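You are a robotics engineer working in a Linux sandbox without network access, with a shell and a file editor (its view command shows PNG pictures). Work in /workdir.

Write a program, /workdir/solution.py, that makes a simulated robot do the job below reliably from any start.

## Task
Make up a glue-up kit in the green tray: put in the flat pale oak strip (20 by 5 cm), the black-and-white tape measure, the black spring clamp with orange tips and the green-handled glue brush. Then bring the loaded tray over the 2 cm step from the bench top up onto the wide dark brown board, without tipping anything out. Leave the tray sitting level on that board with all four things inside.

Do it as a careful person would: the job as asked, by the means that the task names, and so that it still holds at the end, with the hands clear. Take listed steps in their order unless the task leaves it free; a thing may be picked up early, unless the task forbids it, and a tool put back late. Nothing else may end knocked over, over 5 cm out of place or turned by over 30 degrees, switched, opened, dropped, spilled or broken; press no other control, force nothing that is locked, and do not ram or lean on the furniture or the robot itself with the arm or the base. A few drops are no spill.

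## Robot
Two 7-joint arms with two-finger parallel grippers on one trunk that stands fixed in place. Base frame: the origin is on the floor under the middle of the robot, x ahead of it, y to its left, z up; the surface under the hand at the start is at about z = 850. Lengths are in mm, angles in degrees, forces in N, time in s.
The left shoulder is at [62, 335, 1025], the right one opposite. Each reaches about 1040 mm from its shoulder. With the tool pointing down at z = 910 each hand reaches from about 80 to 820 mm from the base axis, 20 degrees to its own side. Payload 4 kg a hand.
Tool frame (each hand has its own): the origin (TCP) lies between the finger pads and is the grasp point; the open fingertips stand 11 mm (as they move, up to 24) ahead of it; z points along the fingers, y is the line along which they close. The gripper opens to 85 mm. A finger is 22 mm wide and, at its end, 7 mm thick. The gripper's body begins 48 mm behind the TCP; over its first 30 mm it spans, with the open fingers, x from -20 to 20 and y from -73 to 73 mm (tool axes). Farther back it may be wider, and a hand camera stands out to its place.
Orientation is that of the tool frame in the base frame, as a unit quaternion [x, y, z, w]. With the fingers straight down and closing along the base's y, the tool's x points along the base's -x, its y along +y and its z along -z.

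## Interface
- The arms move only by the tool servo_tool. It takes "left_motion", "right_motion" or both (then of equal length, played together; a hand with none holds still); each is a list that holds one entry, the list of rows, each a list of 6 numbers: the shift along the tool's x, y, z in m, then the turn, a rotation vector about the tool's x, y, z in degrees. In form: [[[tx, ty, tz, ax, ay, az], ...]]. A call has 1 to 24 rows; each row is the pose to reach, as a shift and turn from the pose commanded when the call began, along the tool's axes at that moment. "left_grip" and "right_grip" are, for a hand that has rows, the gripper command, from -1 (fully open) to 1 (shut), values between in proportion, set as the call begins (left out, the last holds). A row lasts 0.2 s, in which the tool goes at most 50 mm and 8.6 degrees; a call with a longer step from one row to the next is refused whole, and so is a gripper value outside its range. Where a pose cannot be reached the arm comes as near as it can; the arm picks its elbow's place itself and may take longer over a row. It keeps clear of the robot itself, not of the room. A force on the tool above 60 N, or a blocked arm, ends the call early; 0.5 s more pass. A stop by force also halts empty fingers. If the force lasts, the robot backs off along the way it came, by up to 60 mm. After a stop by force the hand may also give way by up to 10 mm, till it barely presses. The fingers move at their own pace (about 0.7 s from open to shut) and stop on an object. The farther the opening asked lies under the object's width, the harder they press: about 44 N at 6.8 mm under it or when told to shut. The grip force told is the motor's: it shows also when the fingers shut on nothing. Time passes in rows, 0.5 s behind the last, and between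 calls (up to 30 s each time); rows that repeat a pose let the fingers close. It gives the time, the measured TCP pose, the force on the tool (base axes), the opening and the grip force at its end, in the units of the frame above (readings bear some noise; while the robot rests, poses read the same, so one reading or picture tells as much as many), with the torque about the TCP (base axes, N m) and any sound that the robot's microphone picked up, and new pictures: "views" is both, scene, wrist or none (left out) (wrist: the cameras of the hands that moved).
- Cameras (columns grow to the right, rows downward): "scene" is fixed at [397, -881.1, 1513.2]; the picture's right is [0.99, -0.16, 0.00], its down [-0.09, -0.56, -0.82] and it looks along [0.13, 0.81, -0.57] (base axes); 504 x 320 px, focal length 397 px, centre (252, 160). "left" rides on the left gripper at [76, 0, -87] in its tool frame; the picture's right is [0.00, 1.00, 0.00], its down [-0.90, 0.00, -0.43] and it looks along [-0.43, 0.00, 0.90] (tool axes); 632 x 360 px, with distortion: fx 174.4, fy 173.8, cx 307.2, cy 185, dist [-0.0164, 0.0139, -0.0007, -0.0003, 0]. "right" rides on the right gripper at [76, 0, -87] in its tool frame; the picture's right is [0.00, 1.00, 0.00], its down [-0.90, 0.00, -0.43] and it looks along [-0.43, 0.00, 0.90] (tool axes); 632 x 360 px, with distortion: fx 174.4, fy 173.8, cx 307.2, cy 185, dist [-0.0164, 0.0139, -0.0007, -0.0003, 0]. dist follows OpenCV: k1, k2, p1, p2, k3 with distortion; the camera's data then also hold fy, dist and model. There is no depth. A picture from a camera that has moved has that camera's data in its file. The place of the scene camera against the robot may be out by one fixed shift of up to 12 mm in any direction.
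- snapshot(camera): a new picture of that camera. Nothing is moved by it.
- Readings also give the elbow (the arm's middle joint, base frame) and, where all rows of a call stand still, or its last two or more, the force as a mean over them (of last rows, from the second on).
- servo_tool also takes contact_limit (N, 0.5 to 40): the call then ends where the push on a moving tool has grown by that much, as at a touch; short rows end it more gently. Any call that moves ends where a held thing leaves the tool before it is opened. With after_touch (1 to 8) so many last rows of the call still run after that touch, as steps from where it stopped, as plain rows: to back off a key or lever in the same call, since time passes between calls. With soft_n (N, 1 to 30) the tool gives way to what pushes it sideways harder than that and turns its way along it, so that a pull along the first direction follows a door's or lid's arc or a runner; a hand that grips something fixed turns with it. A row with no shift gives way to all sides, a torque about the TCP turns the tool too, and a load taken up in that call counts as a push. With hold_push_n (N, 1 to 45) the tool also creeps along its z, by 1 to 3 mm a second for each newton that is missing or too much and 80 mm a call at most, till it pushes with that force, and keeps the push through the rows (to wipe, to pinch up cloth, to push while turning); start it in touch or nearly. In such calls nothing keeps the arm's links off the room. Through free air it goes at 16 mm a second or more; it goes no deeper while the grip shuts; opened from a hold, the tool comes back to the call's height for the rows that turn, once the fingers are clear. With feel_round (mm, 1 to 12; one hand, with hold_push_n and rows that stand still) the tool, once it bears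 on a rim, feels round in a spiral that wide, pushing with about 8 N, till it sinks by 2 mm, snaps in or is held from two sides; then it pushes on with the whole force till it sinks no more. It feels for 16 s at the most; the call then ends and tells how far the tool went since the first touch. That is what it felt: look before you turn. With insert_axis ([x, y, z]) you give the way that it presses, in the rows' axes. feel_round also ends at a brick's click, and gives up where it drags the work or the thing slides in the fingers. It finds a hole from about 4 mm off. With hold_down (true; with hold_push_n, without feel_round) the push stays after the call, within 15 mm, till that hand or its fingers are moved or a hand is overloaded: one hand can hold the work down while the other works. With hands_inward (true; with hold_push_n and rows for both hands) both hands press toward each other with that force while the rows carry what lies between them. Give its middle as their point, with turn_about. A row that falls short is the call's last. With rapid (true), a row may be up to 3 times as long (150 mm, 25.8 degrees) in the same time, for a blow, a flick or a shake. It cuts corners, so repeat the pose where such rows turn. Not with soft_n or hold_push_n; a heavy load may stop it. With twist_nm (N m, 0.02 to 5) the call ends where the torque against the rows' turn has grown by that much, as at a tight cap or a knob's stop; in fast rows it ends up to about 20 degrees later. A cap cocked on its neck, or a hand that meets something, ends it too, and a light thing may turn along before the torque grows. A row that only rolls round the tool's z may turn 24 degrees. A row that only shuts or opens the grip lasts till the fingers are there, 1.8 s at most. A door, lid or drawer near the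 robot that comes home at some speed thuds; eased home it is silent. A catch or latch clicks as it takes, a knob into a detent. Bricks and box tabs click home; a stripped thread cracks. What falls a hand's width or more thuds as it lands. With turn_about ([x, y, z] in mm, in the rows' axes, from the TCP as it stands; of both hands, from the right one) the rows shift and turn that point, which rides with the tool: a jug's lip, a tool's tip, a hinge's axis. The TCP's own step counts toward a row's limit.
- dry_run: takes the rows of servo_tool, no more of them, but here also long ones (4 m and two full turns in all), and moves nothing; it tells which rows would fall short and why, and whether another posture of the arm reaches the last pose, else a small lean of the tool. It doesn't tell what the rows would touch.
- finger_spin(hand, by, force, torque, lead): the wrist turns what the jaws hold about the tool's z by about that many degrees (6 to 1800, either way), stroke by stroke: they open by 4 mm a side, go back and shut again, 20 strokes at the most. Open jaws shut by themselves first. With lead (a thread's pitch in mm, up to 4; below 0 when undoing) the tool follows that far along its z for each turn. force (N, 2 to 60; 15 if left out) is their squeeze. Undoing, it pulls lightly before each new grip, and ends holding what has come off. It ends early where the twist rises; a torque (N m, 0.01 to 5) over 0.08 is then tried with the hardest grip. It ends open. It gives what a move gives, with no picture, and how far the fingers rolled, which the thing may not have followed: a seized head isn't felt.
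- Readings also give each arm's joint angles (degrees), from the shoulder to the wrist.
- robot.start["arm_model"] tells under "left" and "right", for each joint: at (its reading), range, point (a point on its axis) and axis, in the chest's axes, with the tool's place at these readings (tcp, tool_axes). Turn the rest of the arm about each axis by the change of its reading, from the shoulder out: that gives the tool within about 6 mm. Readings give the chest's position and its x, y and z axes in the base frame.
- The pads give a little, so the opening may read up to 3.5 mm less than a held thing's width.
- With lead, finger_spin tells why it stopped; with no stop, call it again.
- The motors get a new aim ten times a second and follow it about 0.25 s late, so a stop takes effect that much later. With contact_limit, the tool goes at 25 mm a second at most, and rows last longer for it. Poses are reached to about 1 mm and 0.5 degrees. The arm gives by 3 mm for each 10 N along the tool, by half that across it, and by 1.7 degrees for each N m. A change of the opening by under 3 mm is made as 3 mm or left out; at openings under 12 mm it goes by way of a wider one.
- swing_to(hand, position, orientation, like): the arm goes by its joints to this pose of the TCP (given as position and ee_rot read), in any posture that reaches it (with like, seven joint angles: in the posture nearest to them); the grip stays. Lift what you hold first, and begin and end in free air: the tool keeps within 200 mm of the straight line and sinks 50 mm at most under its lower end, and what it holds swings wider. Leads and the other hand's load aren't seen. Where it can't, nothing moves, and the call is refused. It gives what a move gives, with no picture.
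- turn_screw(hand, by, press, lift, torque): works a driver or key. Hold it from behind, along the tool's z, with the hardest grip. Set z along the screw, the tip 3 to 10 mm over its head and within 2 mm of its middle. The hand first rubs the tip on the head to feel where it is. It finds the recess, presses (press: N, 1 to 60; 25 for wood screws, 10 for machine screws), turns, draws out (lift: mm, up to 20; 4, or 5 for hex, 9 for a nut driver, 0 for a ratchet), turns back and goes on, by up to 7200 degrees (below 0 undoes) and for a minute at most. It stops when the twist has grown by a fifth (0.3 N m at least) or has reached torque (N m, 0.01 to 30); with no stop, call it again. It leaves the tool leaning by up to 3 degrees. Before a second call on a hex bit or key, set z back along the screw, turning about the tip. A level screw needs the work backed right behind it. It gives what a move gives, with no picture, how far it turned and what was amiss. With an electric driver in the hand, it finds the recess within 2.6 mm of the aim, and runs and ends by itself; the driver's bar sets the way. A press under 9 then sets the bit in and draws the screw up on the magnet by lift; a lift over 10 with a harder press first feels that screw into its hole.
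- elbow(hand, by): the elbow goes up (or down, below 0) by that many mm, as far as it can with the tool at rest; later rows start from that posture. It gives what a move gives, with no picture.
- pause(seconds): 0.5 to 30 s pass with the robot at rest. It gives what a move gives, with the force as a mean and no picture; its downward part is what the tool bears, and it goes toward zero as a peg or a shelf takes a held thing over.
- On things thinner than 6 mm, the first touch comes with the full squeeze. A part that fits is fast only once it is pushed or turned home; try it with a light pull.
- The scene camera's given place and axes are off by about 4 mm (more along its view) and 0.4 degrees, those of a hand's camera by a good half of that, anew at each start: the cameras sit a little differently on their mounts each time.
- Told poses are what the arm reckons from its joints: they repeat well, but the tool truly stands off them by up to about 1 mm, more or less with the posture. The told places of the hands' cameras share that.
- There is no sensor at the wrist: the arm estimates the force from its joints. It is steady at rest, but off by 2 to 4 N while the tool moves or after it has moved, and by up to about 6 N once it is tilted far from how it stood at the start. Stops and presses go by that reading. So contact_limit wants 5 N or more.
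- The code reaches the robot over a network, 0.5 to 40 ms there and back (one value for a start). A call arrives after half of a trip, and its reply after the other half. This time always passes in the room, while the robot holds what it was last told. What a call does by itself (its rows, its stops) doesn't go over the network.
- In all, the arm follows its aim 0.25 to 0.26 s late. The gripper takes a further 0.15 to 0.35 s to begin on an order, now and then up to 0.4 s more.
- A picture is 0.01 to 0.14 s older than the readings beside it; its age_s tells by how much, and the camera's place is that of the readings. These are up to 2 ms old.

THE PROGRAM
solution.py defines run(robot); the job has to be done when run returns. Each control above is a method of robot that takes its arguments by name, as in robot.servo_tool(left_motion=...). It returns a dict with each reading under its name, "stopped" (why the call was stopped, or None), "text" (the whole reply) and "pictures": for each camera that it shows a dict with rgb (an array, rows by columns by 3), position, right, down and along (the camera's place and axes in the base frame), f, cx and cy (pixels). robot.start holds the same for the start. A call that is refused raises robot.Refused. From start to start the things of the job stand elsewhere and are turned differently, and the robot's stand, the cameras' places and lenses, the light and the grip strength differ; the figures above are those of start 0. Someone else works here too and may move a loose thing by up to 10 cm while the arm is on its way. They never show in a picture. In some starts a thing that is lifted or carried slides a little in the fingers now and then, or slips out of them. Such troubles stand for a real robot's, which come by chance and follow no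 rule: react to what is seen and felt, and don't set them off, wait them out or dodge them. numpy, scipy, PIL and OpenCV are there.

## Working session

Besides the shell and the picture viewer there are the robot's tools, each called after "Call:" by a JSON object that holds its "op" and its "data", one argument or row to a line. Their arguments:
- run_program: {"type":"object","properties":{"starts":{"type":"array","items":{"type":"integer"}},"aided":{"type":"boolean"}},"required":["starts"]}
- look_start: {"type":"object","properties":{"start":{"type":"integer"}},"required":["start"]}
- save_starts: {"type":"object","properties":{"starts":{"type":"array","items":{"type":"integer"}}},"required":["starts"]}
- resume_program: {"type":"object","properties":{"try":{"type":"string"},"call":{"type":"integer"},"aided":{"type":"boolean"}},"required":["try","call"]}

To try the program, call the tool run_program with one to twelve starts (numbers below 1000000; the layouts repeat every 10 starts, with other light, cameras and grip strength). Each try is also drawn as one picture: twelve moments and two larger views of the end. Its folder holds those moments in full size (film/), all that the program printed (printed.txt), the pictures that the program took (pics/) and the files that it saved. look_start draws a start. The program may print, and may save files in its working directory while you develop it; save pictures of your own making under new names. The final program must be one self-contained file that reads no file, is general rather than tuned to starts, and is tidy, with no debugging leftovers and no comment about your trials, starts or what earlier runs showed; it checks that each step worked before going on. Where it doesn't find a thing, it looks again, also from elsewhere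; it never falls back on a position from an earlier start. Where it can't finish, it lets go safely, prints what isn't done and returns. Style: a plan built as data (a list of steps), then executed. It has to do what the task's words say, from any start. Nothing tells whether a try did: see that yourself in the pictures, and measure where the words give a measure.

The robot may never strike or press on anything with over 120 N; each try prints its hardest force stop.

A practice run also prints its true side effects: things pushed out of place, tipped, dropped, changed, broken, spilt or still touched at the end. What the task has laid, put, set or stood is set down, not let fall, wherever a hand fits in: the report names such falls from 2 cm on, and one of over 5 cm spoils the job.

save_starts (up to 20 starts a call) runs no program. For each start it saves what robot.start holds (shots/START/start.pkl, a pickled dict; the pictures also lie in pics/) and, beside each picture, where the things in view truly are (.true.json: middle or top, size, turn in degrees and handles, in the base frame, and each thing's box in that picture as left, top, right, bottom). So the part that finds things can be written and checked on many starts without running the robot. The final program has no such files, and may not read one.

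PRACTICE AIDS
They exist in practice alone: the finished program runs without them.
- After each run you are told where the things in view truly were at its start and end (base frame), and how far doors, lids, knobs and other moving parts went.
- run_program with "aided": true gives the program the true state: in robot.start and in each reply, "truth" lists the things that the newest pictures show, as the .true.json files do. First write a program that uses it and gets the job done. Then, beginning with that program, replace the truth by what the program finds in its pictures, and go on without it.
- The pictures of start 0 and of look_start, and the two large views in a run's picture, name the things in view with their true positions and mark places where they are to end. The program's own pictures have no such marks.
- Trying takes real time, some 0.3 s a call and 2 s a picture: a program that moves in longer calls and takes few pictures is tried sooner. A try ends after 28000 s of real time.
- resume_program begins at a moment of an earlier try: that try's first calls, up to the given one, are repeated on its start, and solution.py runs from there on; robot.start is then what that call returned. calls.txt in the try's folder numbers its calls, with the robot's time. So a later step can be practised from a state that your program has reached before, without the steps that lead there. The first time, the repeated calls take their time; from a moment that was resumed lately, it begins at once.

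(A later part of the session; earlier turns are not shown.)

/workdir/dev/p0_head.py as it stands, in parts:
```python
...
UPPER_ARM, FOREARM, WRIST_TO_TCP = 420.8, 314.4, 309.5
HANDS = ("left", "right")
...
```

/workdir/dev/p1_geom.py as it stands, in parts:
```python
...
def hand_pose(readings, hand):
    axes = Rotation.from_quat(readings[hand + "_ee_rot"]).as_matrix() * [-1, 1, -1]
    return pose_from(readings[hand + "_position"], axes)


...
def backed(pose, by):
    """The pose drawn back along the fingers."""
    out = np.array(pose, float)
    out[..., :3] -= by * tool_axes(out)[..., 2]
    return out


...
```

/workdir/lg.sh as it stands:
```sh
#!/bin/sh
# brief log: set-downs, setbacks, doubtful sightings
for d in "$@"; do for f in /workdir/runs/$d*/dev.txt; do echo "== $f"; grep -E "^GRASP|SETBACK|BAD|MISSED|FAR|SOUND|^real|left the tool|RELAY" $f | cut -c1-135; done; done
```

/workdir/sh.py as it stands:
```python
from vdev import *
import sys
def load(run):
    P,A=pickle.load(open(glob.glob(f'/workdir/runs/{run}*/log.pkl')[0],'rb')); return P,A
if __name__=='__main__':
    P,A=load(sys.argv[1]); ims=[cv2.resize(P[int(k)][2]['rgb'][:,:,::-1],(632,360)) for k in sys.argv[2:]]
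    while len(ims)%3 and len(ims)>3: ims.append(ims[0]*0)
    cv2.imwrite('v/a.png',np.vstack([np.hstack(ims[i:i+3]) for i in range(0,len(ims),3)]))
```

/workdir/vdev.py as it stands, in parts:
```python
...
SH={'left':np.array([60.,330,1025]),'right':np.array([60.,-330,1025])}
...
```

```bash
cd /workdir; ./lg.sh 016 | grep -v "^GRASP [sctb][tla][rap][imp]" ; for s in 62 63 68; do echo; grep -A14 "^GRASP tray" runs/016_start$s/dev.txt | grep -v snap | cut -c1-190; grep -A9 "^SET_DOWN tray" runs/016_start$s/dev.txt | cut -c1-190; done
```

```text
== /workdir/runs/016_start60/dev.txt
SETBACK in grasp a finger met something on the way to the strip
GRASP tape left grip 6.5,0.0,50,0.0,-25 open 54 goal 310,-177,854,90 
GRASP brush left grip -5.0,0.0,27,0.0,0.0 open 38 goal 398,-106,872,-0.4 
GRASP tray right grip 15,-78,46,180,15 open 15 goal 850,-273,872,-152 
    locate tape ok 0 at 914,-208,876,-51 q0.59 s1.2 moved 9 err 0.2,7.7,-0.5,12 BAD
    locate tray ok 0 at 860,-273,872,-152 q0.72 s1.0 moved 8 err -6.2,4.3,0.0,0.0 BAD
real 501 cpu 43
== /workdir/runs/016_start61/dev.txt
GRASP tape right grip 4.0,0.0,50,0.0,-15 open 54 goal 593,-132,854,-175 
GRASP brush left grip -0.8,0.0,29,0.0,-15 open 38 goal 531,-206,872,95 
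GRASP tray right grip 9.4,-78,40,0.0,-35 open 15 goal 865,-69,872,-101 
    locate tape ok 0 at 834,-141,876,-8.9 q0.56 s0.8 moved 7 err -7.6,1.0,-0.5,1.1 BAD
    locate tray ok 0 at 876,-70,872,-100 q0.64 s1.0 moved 10 err -0.9,10,0.0,-0.4 BAD
real 436 cpu 35
== /workdir/runs/016_start62/dev.txt
GRASP tape right grip 0.0,0.0,47,180,0.0 open 54 goal 694,-362,854,-121 
    locate tape MISSED 0 at 681,-137,850,20 q0.45 s2.0 moved 0 err 0.9,-1.2,0.0,-2.4
GRASP brush right grip -5.0,0.0,27,0.0,0.0 open 38 goal 591,-384,872,149 
SETBACK in grasp the brush is not between the fingers as planned
GRASP brush right grip -5.0,0.0,27,0.0,0.0 open 38 goal 593,-387,872,149 
GRASP tray right grip 22,-78,45,0.0,-45 open 15 goal 941,-155,872,-115 
    locate tray ok 0 at 954,-159,872,-115 q0.59 s1.0 moved 8 err -3.1,8.9,0.0,0.5 BAD
real 488 cpu 47
== /workdir/runs/016_start63/dev.txt
GRASP tape left grip 0.0,3.9,44,90,-25 open 85 goal 512,-88,854,17 
GRASP brush left grip -5.0,0.0,27,180,0.0 open 38 goal 483,-190,872,-73 
GRASP tray right grip 12,-78,39,0.0,-45 open 15 goal 923,-40,872,-117 
real 434 cpu 36
== /workdir/runs/016_start68/dev.txt
SETBACK in grasp a finger met something on the way to the strip
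GRASP tape right grip 0.0,0.0,47,180,0.0 open 54 goal 342,-67,854,-179 
GRASP brush left grip -5.0,0.0,27,180,0.0 open 38 goal 421,-142,872,91 
GRASP tray right grip -6.9,78,41,180,-25 open 15 goal 861,-112,872,72 
  #154 t311.9 servo r 779,-96,937,-108,-25,0.4 m18 gap 3.2 F -2.5,0.9,-6.5 J 175,105,50,82,48   FAR inhand -1.2,0.9,-14,-0.1 tilt 4 
  #155 t312.8 servo r 779,-97,938,-108,-25,0.3 m17 gap 3.2 F -2.7,1.2,-5.8 J 175,104,50,82,48   FAR inhand -1.1,1.3,-13,-0.2 tilt 4 
  #158 t314.7 servo r 781,-96,939,-108,-25,0.3 m17 gap 3.2 F -2.1,1.3,-7.7 J 175,97,58,83,46   FAR inhand -1.7,1.0,-13,0.4 tilt 3 
real 513 cpu 46

GRASP tray right grip 22,-78,45,0.0,-45 open 15 goal 941,-155,872,-115 
  #144 t276.8 servo r 593,-244,944,149,-45,-0.1 m28 gap 14.7 F -1.6,1.1,1.8 J 68,56,20,18,-74     
  #145 t280.1 servo r 637,-269,895,149,-45,0.4 m24 gap 14.7 F -1.1,1.0,2.2 J 57,51,19,9.8,-73 limit    
    locate tray ok 0 at 615,-348,850,150 q0.66 s1.4 moved 0 err -1.1,0.7,0.0,0.6
  #148 t281.9 servo r 636,-269,895,149,-45,0.1 m24 gap 2.9 F -1.6,0.0,2.4 J 57,51,19,9.8,-73     
  #149 t283.4 servo r 635,-268,941,149,-45,-0.2 m25 gap 3.2 F -1.3,-0.4,-4.8 J 58,51,20,16,-70    inhand 1.4,-0.2,-3.4,-0.2 tilt 1 
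CARRY tray right grip 22,-78,45,0.0,-45 open 15 goal 941,-155,872,-115 
  #150 t292.9 servo r 855,-140,942,-177,-45,0.1 m11 gap 3.2 F 0.1,-0.2,-5.0 J 20,6.5,15,21,-26    inhand 2.1,-0.5,-17,-0.2 tilt 5 
  #151 t298.1 servo r 860,-142,941,-115,-45,0.3 m11 gap 3.2 F 1.6,-0.3,-3.0 J -8.7,-57,15,68,62    inhand 1.7,-0.6,-16,0.0 tilt 5 
    locate board ok 0 at 954,-155,850,90 q0.50 s0.6 moved 3 err -0.1,-3.8,0.0,0.6
SET_DOWN tray right grip 22,-78,45,0.0,-45 open 15 goal 944,-155,872,-114 
SET_DOWN tray right grip 22,-78,45,0.0,-45 open 15 goal 944,-155,872,-114 
  #154 t299.9 servo r 864,-143,944,-115,-45,0.1 m4 gap 3.2 F -2.5,-2.8,-5.5 J -6.7,-57,15,72,63    inhand 1.3,-1.1,-17,0.7 tilt 5 
  #155 t301.9 servo r 865,-144,920,-114,-46,0.7 m11 gap 3.2 F 0.2,-0.8,2.2 J -9.3,-57,14,66,65 limit STOP  the force on the tool chang  inhand 2.0,-0.7,-3.7,-0.3 tilt 0 
  #156 t304.6 servo r 863,-144,916,-114,-45,0.2 m9 gap 10.9 F -0.6,-0.5,2.3 J -8.4,-56,15,68,64    inhand 0.7,1.6,1.1,-0.7 tilt 0 
  #157 t305.7 servo r 864,-144,941,-114,-45,0.3 m4 gap 10.9 F 1.9,-1.8,0.2 J -6.7,-56,14,72,64     
  #158 t306.6 servo r 850,-172,973,-114,-45,0.3 m10 gap 10.9 F 1.6,-1.4,2.1 J -11,-57,14,72,63     
LOOK_AGAIN right tray
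  #159 snap right pic54
  #160 snap scene pic55
    locate tray ok 0 at 947,-157,872,-114 q0.57 s1.4 moved 4 err -1.3,1.5,0.0,0.8

GRASP tray right grip 12,-78,39,0.0,-45 open 15 goal 923,-40,872,-117 
  #123 t233.2 servo r 581,-98,938,107,-45,-0.1 m22 gap 15.2 F 1.0,-0.5,-2.2 J 65,57,-3.9,84,-98     
  #124 t236.5 servo r 596,-144,889,107,-45,-0.1 m31 gap 15.2 F 0.5,0.1,-0.8 J 64,56,-4.4,73,-97 limit    
    locate tray ok 0 at 525,-179,850,107 q0.64 s1.3 moved 0 err 0.4,0.8,0.0,0.0
  #127 t238.3 servo r 596,-145,889,107,-45,0.4 m31 gap 3.0 F -1.4,0.1,-1.6 J 63,56,-4.4,74,-97     
  #128 t239.7 servo r 596,-144,935,106,-45,-0.6 m27 gap 3.0 F 1.6,-2.3,-7.3 J 63,58,-2.7,78,-96    inhand -0.0,-0.2,-4.7,0.2 tilt 2 
CARRY tray right grip 12,-78,39,0.0,-45 open 15 goal 923,-40,872,-117 
  #129 t248.3 servo r 729,-76,934,138,-45,-0.0 m45 gap 3.0 F 3.1,-0.6,-8.3 J 57,53,-3.4,60,-73    inhand -0.1,-0.1,-3.7,-0.3 tilt 1 
  #130 t252.3 servo r 824,-37,934,-169,-45,-0.7 m9 gap 3.0 F -0.8,-1.9,-8.5 J 30,12,-0.1,20,-14    inhand -0.4,0.1,-4.6,0.1 tilt 2 
  #131 t257.0 servo r 848,-15,936,-117,-45,0.5 m20 gap 3.4 F 0.8,-0.5,-8.8 J 1.6,-43,5.6,56,54    inhand -0.5,-0.3,-13,0.2 tilt 4 
    locate board ok 0 at 922,-41,850,79 q0.64 s0.6 moved 2 err -0.4,1.1,0.0,0.2
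SET_DOWN tray right grip 12,-78,39,0.0,-45 open 15 goal 922,-41,872,-117 
  #134 t258.8 servo r 846,-15,934,-116,-45,0.9 m23 gap 3.4 F 0.3,-2.6,-6.6 J 1.0,-43,5.5,55,54    inhand -0.7,-1.0,-14,-0.3 tilt 4 
  #135 t261.0 servo r 847,-15,912,-116,-45,1.1 m25 gap 3.0 F 1.4,-0.6,-2.3 J 0.8,-43,5.5,52,55 limit STOP  the force on the tool chang  inhand 0.4,-0.7,-2.1,-0.3 tilt 0 
  #136 t264.1 servo r 846,-16,911,-117,-45,-0.2 m24 gap 10.6 F 1.3,-2.7,-1.6 J 0.7,-43,5.1,53,55    inhand -0.8,0.6,-0.0,0.7 tilt 0 
  #137 t265.2 servo r 846,-16,936,-117,-45,-0.3 m19 gap 10.6 F 1.2,-1.7,-2.7 J 1.5,-43,5.0,56,54     
  #138 t266.2 servo r 832,-44,968,-117,-45,-0.2 m31 gap 10.6 F 1.6,-0.7,-2.0 J -2.8,-44,4.1,56,54     
LOOK_AGAIN right tray
  #139 snap right pic45
  #140 snap scene pic46
    locate tray ok 0 at 923,-39,872,-116 q0.67 s1.4 moved 2 err 1.6,-0.3,0.0,-0.5

GRASP tray right grip -6.9,78,41,180,-25 open 15 goal 861,-112,872,72 
  #146 t288.0 servo r 300,-183,954,-89,-25,-0.0 m40 gap 15.6 F -0.3,-0.1,1.7 J 103,82,-1.7,43,73     
  #147 t291.3 servo r 299,-152,891,-88,-25,0.2 m16 gap 15.6 F -2.8,0.9,1.9 J 130,106,2.8,25,69 limit    
    locate tray ok 0 at 376,-144,850,92 q0.60 s1.5 moved 1 err 0.6,0.9,0.0,0.6
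  #150 t293.2 servo r 299,-152,891,-88,-25,0.2 m16 gap 2.9 F -2.7,0.8,2.0 J 130,106,2.7,25,68     
  #151 t295.3 servo r 299,-154,936,-88,-25,-0.1 m33 gap 3.2 F -2.7,-0.3,-4.6 J 116,90,-1.8,36,69    inhand -1.4,0.9,-3.6,0.4 tilt 1 
CARRY tray right grip -6.9,78,41,180,-25 open 15 goal 861,-112,872,72 
  #152 t303.4 servo r 398,-212,936,-79,-25,-0.0 m45 gap 3.2 F -2.6,0.5,-5.4 J 127,108,10,52,81    inhand -1.1,0.2,-3.0,0.5 tilt 1 
  #153 t307.4 servo r 555,-194,937,-98,-25,-0.2 m45 gap 3.2 F -2.4,1.3,-6.4 J 145,123,13,52,64    inhand -1.6,0.5,-14,0.6 tilt 4 
  #154 t311.9 servo r 779,-96,937,-108,-25,0.4 m18 gap 3.2 F -2.5,0.9,-6.5 J 175,105,50,82,48   FAR inhand -1.2,0.9,-14,-0.1 tilt 4 
  #155 t312.8 servo r 779,-97,938,-108,-25,0.3 m17 gap 3.2 F -2.7,1.2,-5.8 J 175,104,50,82,48   FAR inhand -1.1,1.3,-13,-0.2 tilt 4 
SET_DOWN tray right grip -6.9,78,41,180,-25 open 15 goal 860,-110,872,72 
  #158 t314.7 servo r 781,-96,939,-108,-25,0.3 m17 gap 3.2 F -2.1,1.3,-7.7 J 175,97,58,83,46   FAR inhand -1.7,1.0,-13,0.4 tilt 3 
  #159 t316.7 servo r 783,-95,917,-108,-26,0.6 m22 gap 3.2 F -1.6,1.0,-0.1 J 173,96,58,80,46 limit STOP  the force on the tool chang  inhand -1.9,1.1,-4.7,-0.1 tilt 0 
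  #160 t318.1 servo r 783,-95,917,-107,-26,1.1 m24 gap 3.2 F -1.9,1.5,-1.4 J 173,97,58,80,45 limit STOP  the force on the tool chang  inhand -1.5,1.1,-5.4,-0.1 tilt 0 
  #161 t321.2 servo r 781,-95,915,-107,-26,1.2 m26 gap 10.8 F -1.6,1.7,-0.2 J 173,97,58,79,44    inhand -0.8,0.6,-4.0,-0.1 tilt 0 
  #162 t322.5 servo r 782,-94,940,-107,-26,1.1 m18 gap 10.8 F -1.2,0.1,-0.9 J 174,96,58,82,46     
  #163 t323.4 servo r 776,-114,980,-107,-26,1.2 m15 gap 10.8 F -2.3,2.4,-0.8 J 174,95,57,86,47     
LOOK_AGAIN right tray
  #164 snap right pic52
  #165 snap scene pic53
```

View /workdir/runs/016_start62/film.png

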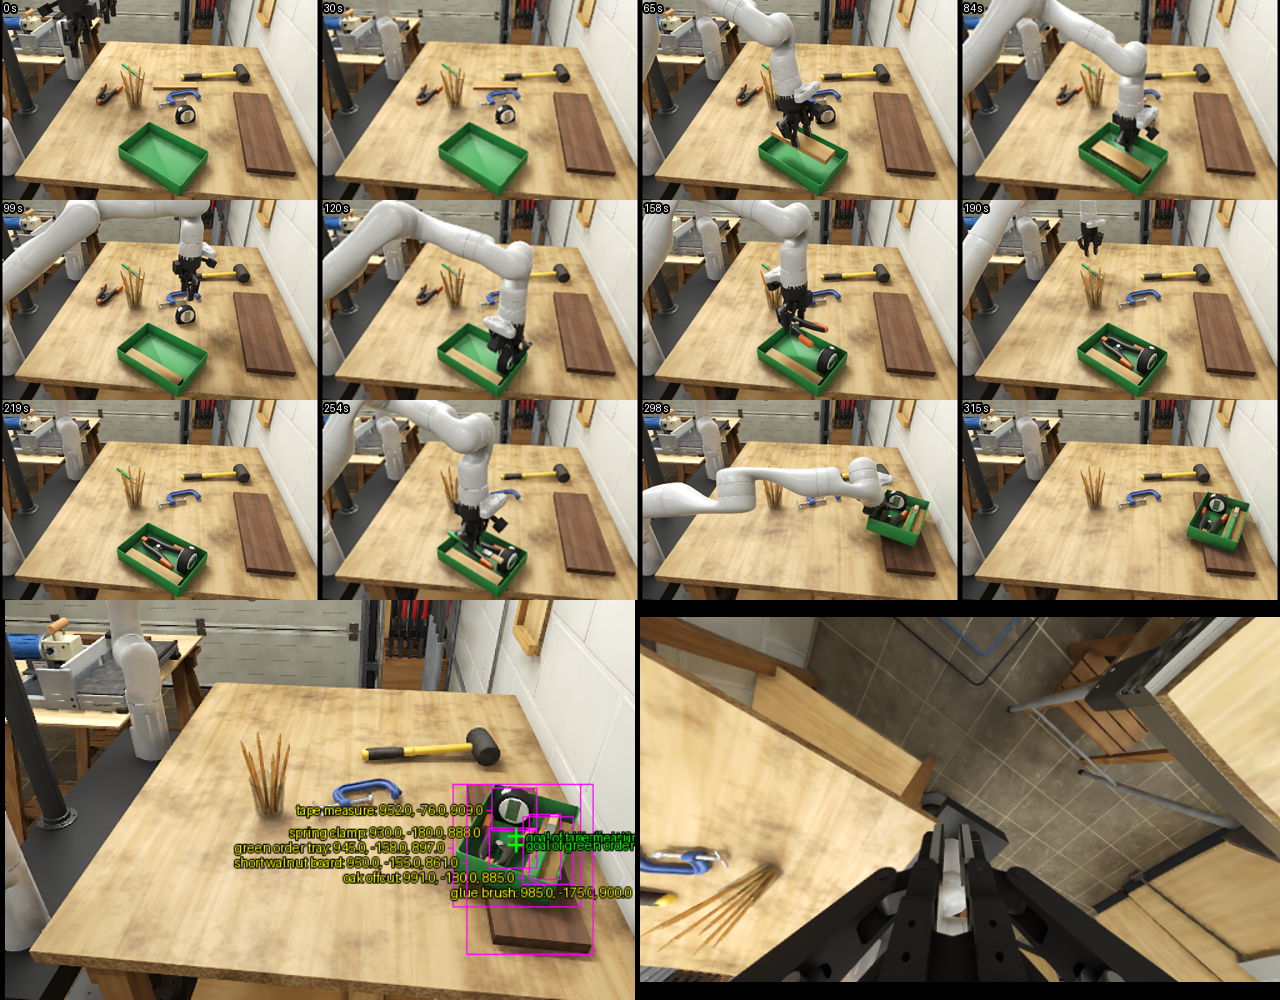

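```bash
cd /workdir; python3 - <<'E'
import re,glob
for f in sorted(glob.glob('runs/01[136]*/dev.txt')):
    out=[]; cur=None
    for l in open(f):
        if l.startswith('GRASP'): cur=[l.split()[1]]; out.append(cur)
        m=re.search(r't(\S+) servo.*gap (\S+).*inhand (\S+) tilt (\S+)',l)
        if m and cur is not None and 'limit' not in l and not cur[-1]=='|': cur.append(f"{float(m[3].split(',')[2]):.0f}/{m[4]}" if float(m[2])>1 else 'X')
        if 'limit' in l and cur and len(cur)>1 and cur[-1]!='|': cur.append('|')
    print(f[5:16],'  '.join(' '.join(x for k,x in enumerate(c) if k==0 or x!=c[k-1]) for c in out)[:260])
E
grep -B12 "SETBACK" runs/016_start60/dev.txt runs/016_start68/dev.txt -h | cut -c1-170; grep -A12 "SETBACK" runs/016_start60/dev.txt runs/016_start68/dev.txt -h | grep -E "locate strip"; grep -h "locate strip" runs/016_start6[08]/dev.txt | head -30
```

```text
011_start40 strip -4/1 -5/0 -5/1 |  tape 1/0 0/0 1/1 1/0 |  clamp -2/1 -1/1 -2/2 |  brush X  brush -1/90 |  tray -7/2 -12/4 -14/4 -13/4 -12/4 |
011_start43 strip -2/1 -1/0 -2/1 -2/0 |  tape -0/0 1/0 -0/0 |  clamp  clamp -0/1 0/1 -0/2 |  brush 0/0 1/0 -0/0 |
013_start50 strip -83/0  strip 0/0 -67/8  strip  strip 0/0 -10/3 -16/5 |  strip -1/1 -0/0 -1/1 -0/0 |  strip  strip -1/0 -1/1 -3/0 -4/0 -4/1 -5/0 -4/0 |  tape X  tape -1/1 -4/2 |  clamp -2/1 -2/2 -1/1 |  brush X
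013_start51 strip -1/0 -1/1 -1/0 |  tape 0/0 -0/0 0/1 |  clamp -1/2 -2/2 -1/2 |  tape 1/1 -0/0 0/0 |  brush -2/1 -0/0 -1/0 -0/0 -1/0 |  tray -46/11  tray -45/11  tray -45/11  tray -46/11  tray -46/11  tray -46/11  tray -45/11
013_start52 strip -1/0 -2/0 |  tape -1/0 -1/1 |  clamp -2/1 -2/2 |  brush -0/0 -1/1 -1/0 -0/0 |  tray -18/4 -13/3 -8/2 -14/3 |
013_start53 strip 0/0 -1/1 -0/0 -1/1 -0/0 |  tape -1/0 -2/0 -2/1 |  clamp -1/1 |  tape 1/0 0/0 |  brush -0/0 1/0 -1/1 |  tray -46/11  tray -46/11  tray -46/11  tray -46/11  tray -45/11  tray -46/11  tray -46/11
013_start54 strip -2/1 -1/1 -0/0 -1/0 |  tape 0/0 -0/0 |  clamp -1/1 -1/2 -1/1 |  brush 1/0 -0/1 1/0 |  tray -22/5 -25/6 -21/5
013_start55 strip -4/0 |  tape -1/1 |  clamp -2/2 -2/1 -2/2 |  brush -0/0 -2/1 -3/1 -2/1 -2/0 |  tray -6/2 -13/4 -17/5 -18/5 |
013_start56 strip 0/0 -0/0 0/0 |  tape -0/0 0/0 -0/1 |  clamp -5/5 -6/5 |  brush 0/0 -2/0 -1/0 |  tray -8/2 -6/2 -5/2 -7/2 |
013_start57 strip -0/0 -0/1 -1/0 -0/1 |  tape -1/0 -1/1 -0/0 |  clamp -2/2 -2/1 -2/2 -1/1 |  brush 0/1 0/0 -0/1 -0/0 |  tray -46/11  tray -45/11  tray -46/11  tray -46/11  tray -47/11  tray -46/11  tray -46/11
013_start58 strip -0/1 0/1 -0/1 0/0 0/1 |  tape 1/0 -6/1 |  clamp -3/2 -4/3 |  brush -0/0 0/0 -1/1 -0/0 |  tape -57/1  tray -40/9  tray -47/9  tray -46/11  tray -46/11  tray -46/11  tray -46/11  tray -46/11
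013_start59 strip -2/1 -0/0 0/0 |  tape -0/0 -1/1 |  clamp -2/1 -1/1 -2/2 |  brush -0/0 -1/0 -0/1 |  tray -46/11  tray -47/11  tray -47/11  tray -46/11  tray -46/11  tray -47/12  tray -7/2 -6/2 -3/1 -6/2 |
016_start60 strip  strip 0/0 -5/0 -4/0 |  tape -1/0 -2/0 -2/1 |  clamp -1/1 |  brush -0/1 -1/0 -7/2 |  tray -5/2 -5/1 -4/1 -5/1 |
016_start61 strip -1/0 -4/0 -3/0 -4/0 |  tape 1/1 0/1 |  clamp -2/2 -6/4 -5/4 |  brush -1/0 -2/0 -2/1 |  tray -4/2 -5/1 -3/1 -4/1 |
016_start62 strip -2/0 -1/0 -11/1 |  tape -1/1 -7/1 -6/0 |  clamp -2/2 -3/2 |  brush  brush -0/0 -2/1 -1/0 -2/0 |  tray -3/1 -17/5 -16/5 -17/5 |
016_start63 strip 0/0 -1/0 -0/0 -1/0 |  tape -1/1 |  clamp -1/1 -6/5 |  brush 0/0 -1/0 -1/1 -0/0 |  tray -5/2 -4/1 -5/2 -13/4 -14/4 |
016_start68 strip  strip -0/0 -4/0 -6/0 -7/1 -8/1 |  tape -2/1 -1/1 -1/0 |  clamp -1/1 -2/2 -3/2 -2/2 |  brush 0/0 -1/1 -0/0 |  tray -4/1 -3/1 -14/4 -13/4 -13/3 |
    locate clamp ok 0 at 275,121,850,256 q0.42 s1.9 err -0.5,-3.0,1.0,-1.0
    locate brush ok 0 at 444,326,850,194 q0.58 s3.7 err -0.7,-2.7,0.0,0.1
APPROACH strip
  #12 t41.5 swing l 571,201,1100,-174,-15,-0.0 m42 gap 85.3 F -0.4,-0.8,0.7 J 23,8.8,2.7,72,-22     
  #13 t43.0 servo l 571,201,1100,-174,-15,-0.0 m42 gap 62.4 F -0.4,-0.9,0.6 J 23,8.8,2.7,72,-22     
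  #14 t45.2 servo l 572,200,963,-174,-15,-0.0 m37 gap 62.4 F -0.5,-1.7,0.2 J 23,8.2,3.0,48,-24     
  #15 snap left pic5
  #16 snap scene pic6
    locate strip ok 0 at 598,202,850,5.3 q0.58 s1.8 moved 2 err -1.1,0.7,0.0,0.3
GRASP strip left grip -3.4,0.0,26,180,-15 open 62 goal 394,-165,854,-0.7 
  #17 t46.3 servo l 576,200,944,-175,-15,0.0 m34 gap 62.4 F -0.4,-1.3,0.8 J 23,7.9,2.8,46,-23     
  #18 t49.6 servo l 592,200,888,-175,-15,-0.2 m27 gap 62.4 F -0.5,-1.2,2.4 J 22,7.6,2.3,38,-23 limit STOP  the force on the tool chang   
SETBACK in grasp a finger met something on the way to the strip
--
    locate clamp ok 0 at 364,172,850,129 q0.38 s3.0 err -1.3,0.0,1.0,-0.1
    locate brush ok 0 at 494,266,850,5.2 q0.58 s4.2 err -0.1,-1.3,0.0,0.2
APPROACH strip
  #12 t41.2 swing l 623,188,1100,-175,0.1,-0.2 m12 gap 85.1 F 0.8,0.7,0.5 J 17,7.7,-5.0,102,-17     
  #13 t42.9 servo l 623,189,1100,-175,0.1,-0.1 m12 gap 62.3 F 0.9,0.6,0.8 J 17,7.7,-5.0,102,-17     
  #14 t45.1 servo l 623,188,964,-176,-0.2,0.1 m37 gap 62.3 F 0.2,0.1,1.6 J 17,6.9,-4.6,77,-16     
  #15 snap left pic5
  #16 snap scene pic6
    locate strip ok 0 at 630,191,850,4.7 q0.62 s2.0 moved 2 err 0.1,-0.7,0.0,-0.3
GRASP strip left grip -7.5,0.0,24,180,0.0 open 62 goal 384,-144,854,92 
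  #17 t46.4 servo l 623,191,943,-175,0.3,-0.2 m40 gap 62.3 F -0.7,-1.2,1.1 J 17,6.9,-4.7,74,-16     
  #18 t49.9 servo l 623,190,886,-176,-0.3,0.0 m49 gap 62.3 F -0.9,-1.6,3.4 J 17,6.4,-4.8,65,-15 limit STOP  the force on the tool chang   
SETBACK in grasp a finger met something on the way to the strip
    locate strip ok 0 at 598,204,850,5.8 q0.55 s4.5 err -1.0,2.8,0.0,0.8
    locate strip ok 0 at 598,202,850,5.3 q0.58 s1.8 moved 2 err -1.1,0.7,0.0,0.3
    locate strip ok 0 at 514,216,850,5.7 q0.49 s4.0 moved 85 err 0.1,1.5,0.0,0.7
    locate strip ok 0 at 513,215,850,5.7 q0.60 s1.8 moved 2 err -1.3,0.3,0.0,0.7
    locate strip ok 0 at 514,215,850,5.3 q0.60 s1.2 moved 1 err -0.5,0.2,0.0,0.3
    locate strip ok 0 at 394,-140,854,-0.4 q0.82 s1.8 moved 1 err -0.9,1.2,-0.5,-0.4
    locate strip ok 0 at 395,-97,854,0.0 q0.75 s1.5 moved 40 err -1.0,-1.1,-0.5,1.0
    locate strip ok 0 at 396,-94,854,-1.0 q0.68 s1.6 moved 2 err -0.3,1.9,-0.5,-0.0
    locate strip ok 0 at 395,-97,854,-0.2 q0.72 s1.6 moved 2 err -1.0,-0.7,-0.5,0.8
    locate strip ok 0 at 396,-98,854,-1.4 q0.69 s1.7 moved 2 err -0.3,-1.7,-0.5,-0.4
    locate strip ok 0 at 874,-318,876,-153 q0.59 s2.0 moved 3 err -2.7,-0.3,-0.5,-1.2
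    locate strip ok 0 at 631,189,850,4.7 q0.54 s4.6 err 0.5,-2.9,0.0,-0.3
    locate strip ok 0 at 630,191,850,4.7 q0.62 s2.0 moved 2 err 0.1,-0.7,0.0,-0.3
    locate strip ok 0 at 560,190,850,5.0 q0.48 s4.1 moved 70 err 3.0,-3.0,0.0,-0.0
    locate strip ok 0 at 557,193,850,4.7 q0.60 s2.0 moved 4 err 0.1,-0.1,0.0,-0.3
    locate strip ok 0 at 558,193,850,4.2 q0.61 s1.4 moved 1 err 0.6,0.3,0.0,-0.8
    locate strip ok 0 at 384,-146,854,91 q0.78 s2.0 moved 1 err -1.2,0.0,-0.5,-0.0
    locate strip ok 0 at 430,-145,854,91 q0.73 s1.8 moved 43 err -1.1,-1.2,-0.5,0.0
    locate strip ok 0 at 429,-145,854,91 q0.71 s1.9 moved 3 err -1.4,0.1,-0.5,0.2
    locate strip ok 0 at 430,-145,854,92 q0.70 s1.8 moved 2 err -0.7,-0.7,-0.5,0.8
    locate strip ok 0 at 429,-144,854,92 q0.65 s1.9 moved 2 err 0.3,-0.4,-0.5,0.6
    locate strip ok 0 at 909,-129,876,72 q0.65 s1.8 moved 1 err -0.7,-2.0,-0.5,0.3
```

```bash
cd /workdir; python3 - <<'E'
from sh import *
import glob
def ideal(sh,pose):
    w=backed(pose,WRIST_TO_TCP)[:3]; line=w-sh; s=np.linalg.norm(line); a=line/s; up=np.array([0,0,1])-a[2]*a; up/=np.linalg.norm(up)
    c=np.clip((s*s+UPPER_ARM**2-FOREARM**2)/(2*s*UPPER_ARM),-1,1); return sh+UPPER_ARM*(c*a+np.sqrt(1-c*c)*up)
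for run in sorted(glob.glob('runs/01[36]*')):
    P,A=load(run[5:]); worst=[]
    for n,cam,pic,r,*_ in P:
        if cam in HANDS:
            e=np.array(r[cam+'_elbow']); i=ideal(SH[cam],hand_pose(r,cam)); worst.append((round(np.linalg.norm(e-i)),n,cam,e.round().tolist(),np.round(r[cam+'_joint angles']).tolist()))
    worst.sort(reverse=True); print(run[5:],worst[0], 'lowest',min(w[3][2] for w in worst))
P,A=load('016_start68')
for n,cam,pic,r,*_ in P[-12:]:
    if cam=='right': print(n,r['right_elbow'],r['right_joint angles'])
st=pickle.load(open('shots/0/start.pkl','rb')); print([j['range'] for j in st['arm_model']['right']['joints']] if 'joints' in st['arm_model']['right'] else st['arm_model']['right'])
E
```

```text
013_start50 (249, 329, 'left', [365.0, 468.0, 1280.0], [-23.0, 54.0, -73.0, 99.0, 54.0, 71.0, 86.0]) lowest 1211.0
013_start51 (248, 75, 'right', [375.0, -227.0, 1284.0], [20.0, 53.0, -72.0, 100.0, 54.0, 70.0, 83.0]) lowest 1255.0
013_start52 (149, 151, 'right', [317.0, -589.0, 1235.0], [-44.0, 61.0, -51.0, 65.0, 11.0, 57.0, 70.0]) lowest 1235.0
013_start53 (225, 201, 'right', [215.0, -575.0, 1330.0], [120.0, -44.0, 112.0, 135.0, -42.0, -24.0, 81.0]) lowest 1135.0
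013_start54 (230, 19, 'left', [323.0, 588.0, 1229.0], [-43.0, 62.0, -71.0, 78.0, 42.0, 76.0, 81.0]) lowest 1229.0
013_start55 (275, 124, 'right', [117.0, 20.0, 1252.0], [82.0, 56.0, 82.0, 101.0, -34.0, 67.0, -69.0]) lowest 1244.0
013_start56 (213, 100, 'left', [251.0, 495.0, 1362.0], [-39.0, 38.0, -73.0, 122.0, 46.0, 55.0, 77.0]) lowest 1225.0
013_start57 (172, 19, 'left', [341.0, 523.0, 1271.0], [-33.0, 55.0, -55.0, 77.0, 31.0, 63.0, 59.0]) lowest 1265.0
013_start58 (135, 120, 'left', [336.0, 252.0, 1333.0], [17.0, 44.0, -50.0, 74.0, 18.0, 80.0, 104.0]) lowest 1310.0
013_start59 (142, 305, 'right', [38.0, -477.0, 1419.0], [79.0, -21.0, 48.0, 128.0, 16.0, 68.0, 79.0]) lowest 1228.0
016_start60 (174, 98, 'left', [31.0, 116.0, 1386.0], [-86.0, -30.0, -111.0, 124.0, -37.0, 51.0, -79.0]) lowest 1235.0
016_start61 (243, 77, 'right', [374.0, -227.0, 1286.0], [20.0, 52.0, -72.0, 98.0, 53.0, 70.0, 84.0]) lowest 1181.0
016_start62 (333, 75, 'right', [29.0, 40.0, 1224.0], [97.0, 61.0, 94.0, 110.0, -62.0, 84.0, -87.0]) lowest 1141.0
016_start63 (222, 19, 'left', [242.0, 622.0, 1267.0], [-57.0, 56.0, -66.0, 88.0, 38.0, 65.0, 66.0]) lowest 1168.0
016_start68 (164, 144, 'right', [90.0, -487.0, 1414.0], [97.0, -23.0, 76.0, 130.0, -2.0, 47.0, 72.0]) lowest 1164.0
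144 [90.1, -487.1, 1414.0] [97.1, -23.1, 76.3, 130.3, -1.7, 46.9, 71.9]
148 [185.0, -457.0, 1406.0] [130.3, -25.8, 106.2, 138.7, 2.8, 24.9, 68.6]
156 [457.0, -352.1, 1164.1] [175.0, -71.6, 104.5, 30.1, 50.0, 81.7, 47.8]
164 [453.0, -361.9, 1172.7] [173.5, -70.3, 95.3, 28.9, 57.2, 86.5, 47.1]
{'at': [32.71, 3.21, 0.94, 79.26, -0.05, 97.52, 148.2], 'range': [[-175.0, 175.0], [-126.0, 126.0], [-175.0, 175.0], [2.0, 145.0], [-175.0, 175.0], [-117.0, 117.0], [-175.0, 175.0]], 'point': [[60.0, -330.0, -128.4], [62.9, -334.5, 0.0], [76.2, -333.5, 210.1], [82.8, -321.8, 420.1], [255.1, -207.5, 447.4], [344.3, -152.1, 461.3], [344.2, -151.9, 293.8]], 'axis': [[0.0, 0.0, 1.0], [-0.5403, 0.8414, 0.0], [-0.0471, -0.0302, -0.9984], [-0.5266, 0.8501, -0.0009], [-0.8427, -0.5221, -0.1311], [-0.5267, 0.8501, 0.0], [-0.0001, 0.0, 1.0]], 'slides': [False, False, False, False, False, False, False], 'tcp': [344.2, -151.9, 151.8], 'tool_axes': [[-1.0, 0.0003, -0.0001], [0.0003, 1.0, 0.0], [0.0001, 0.0, -1.0]]}
```

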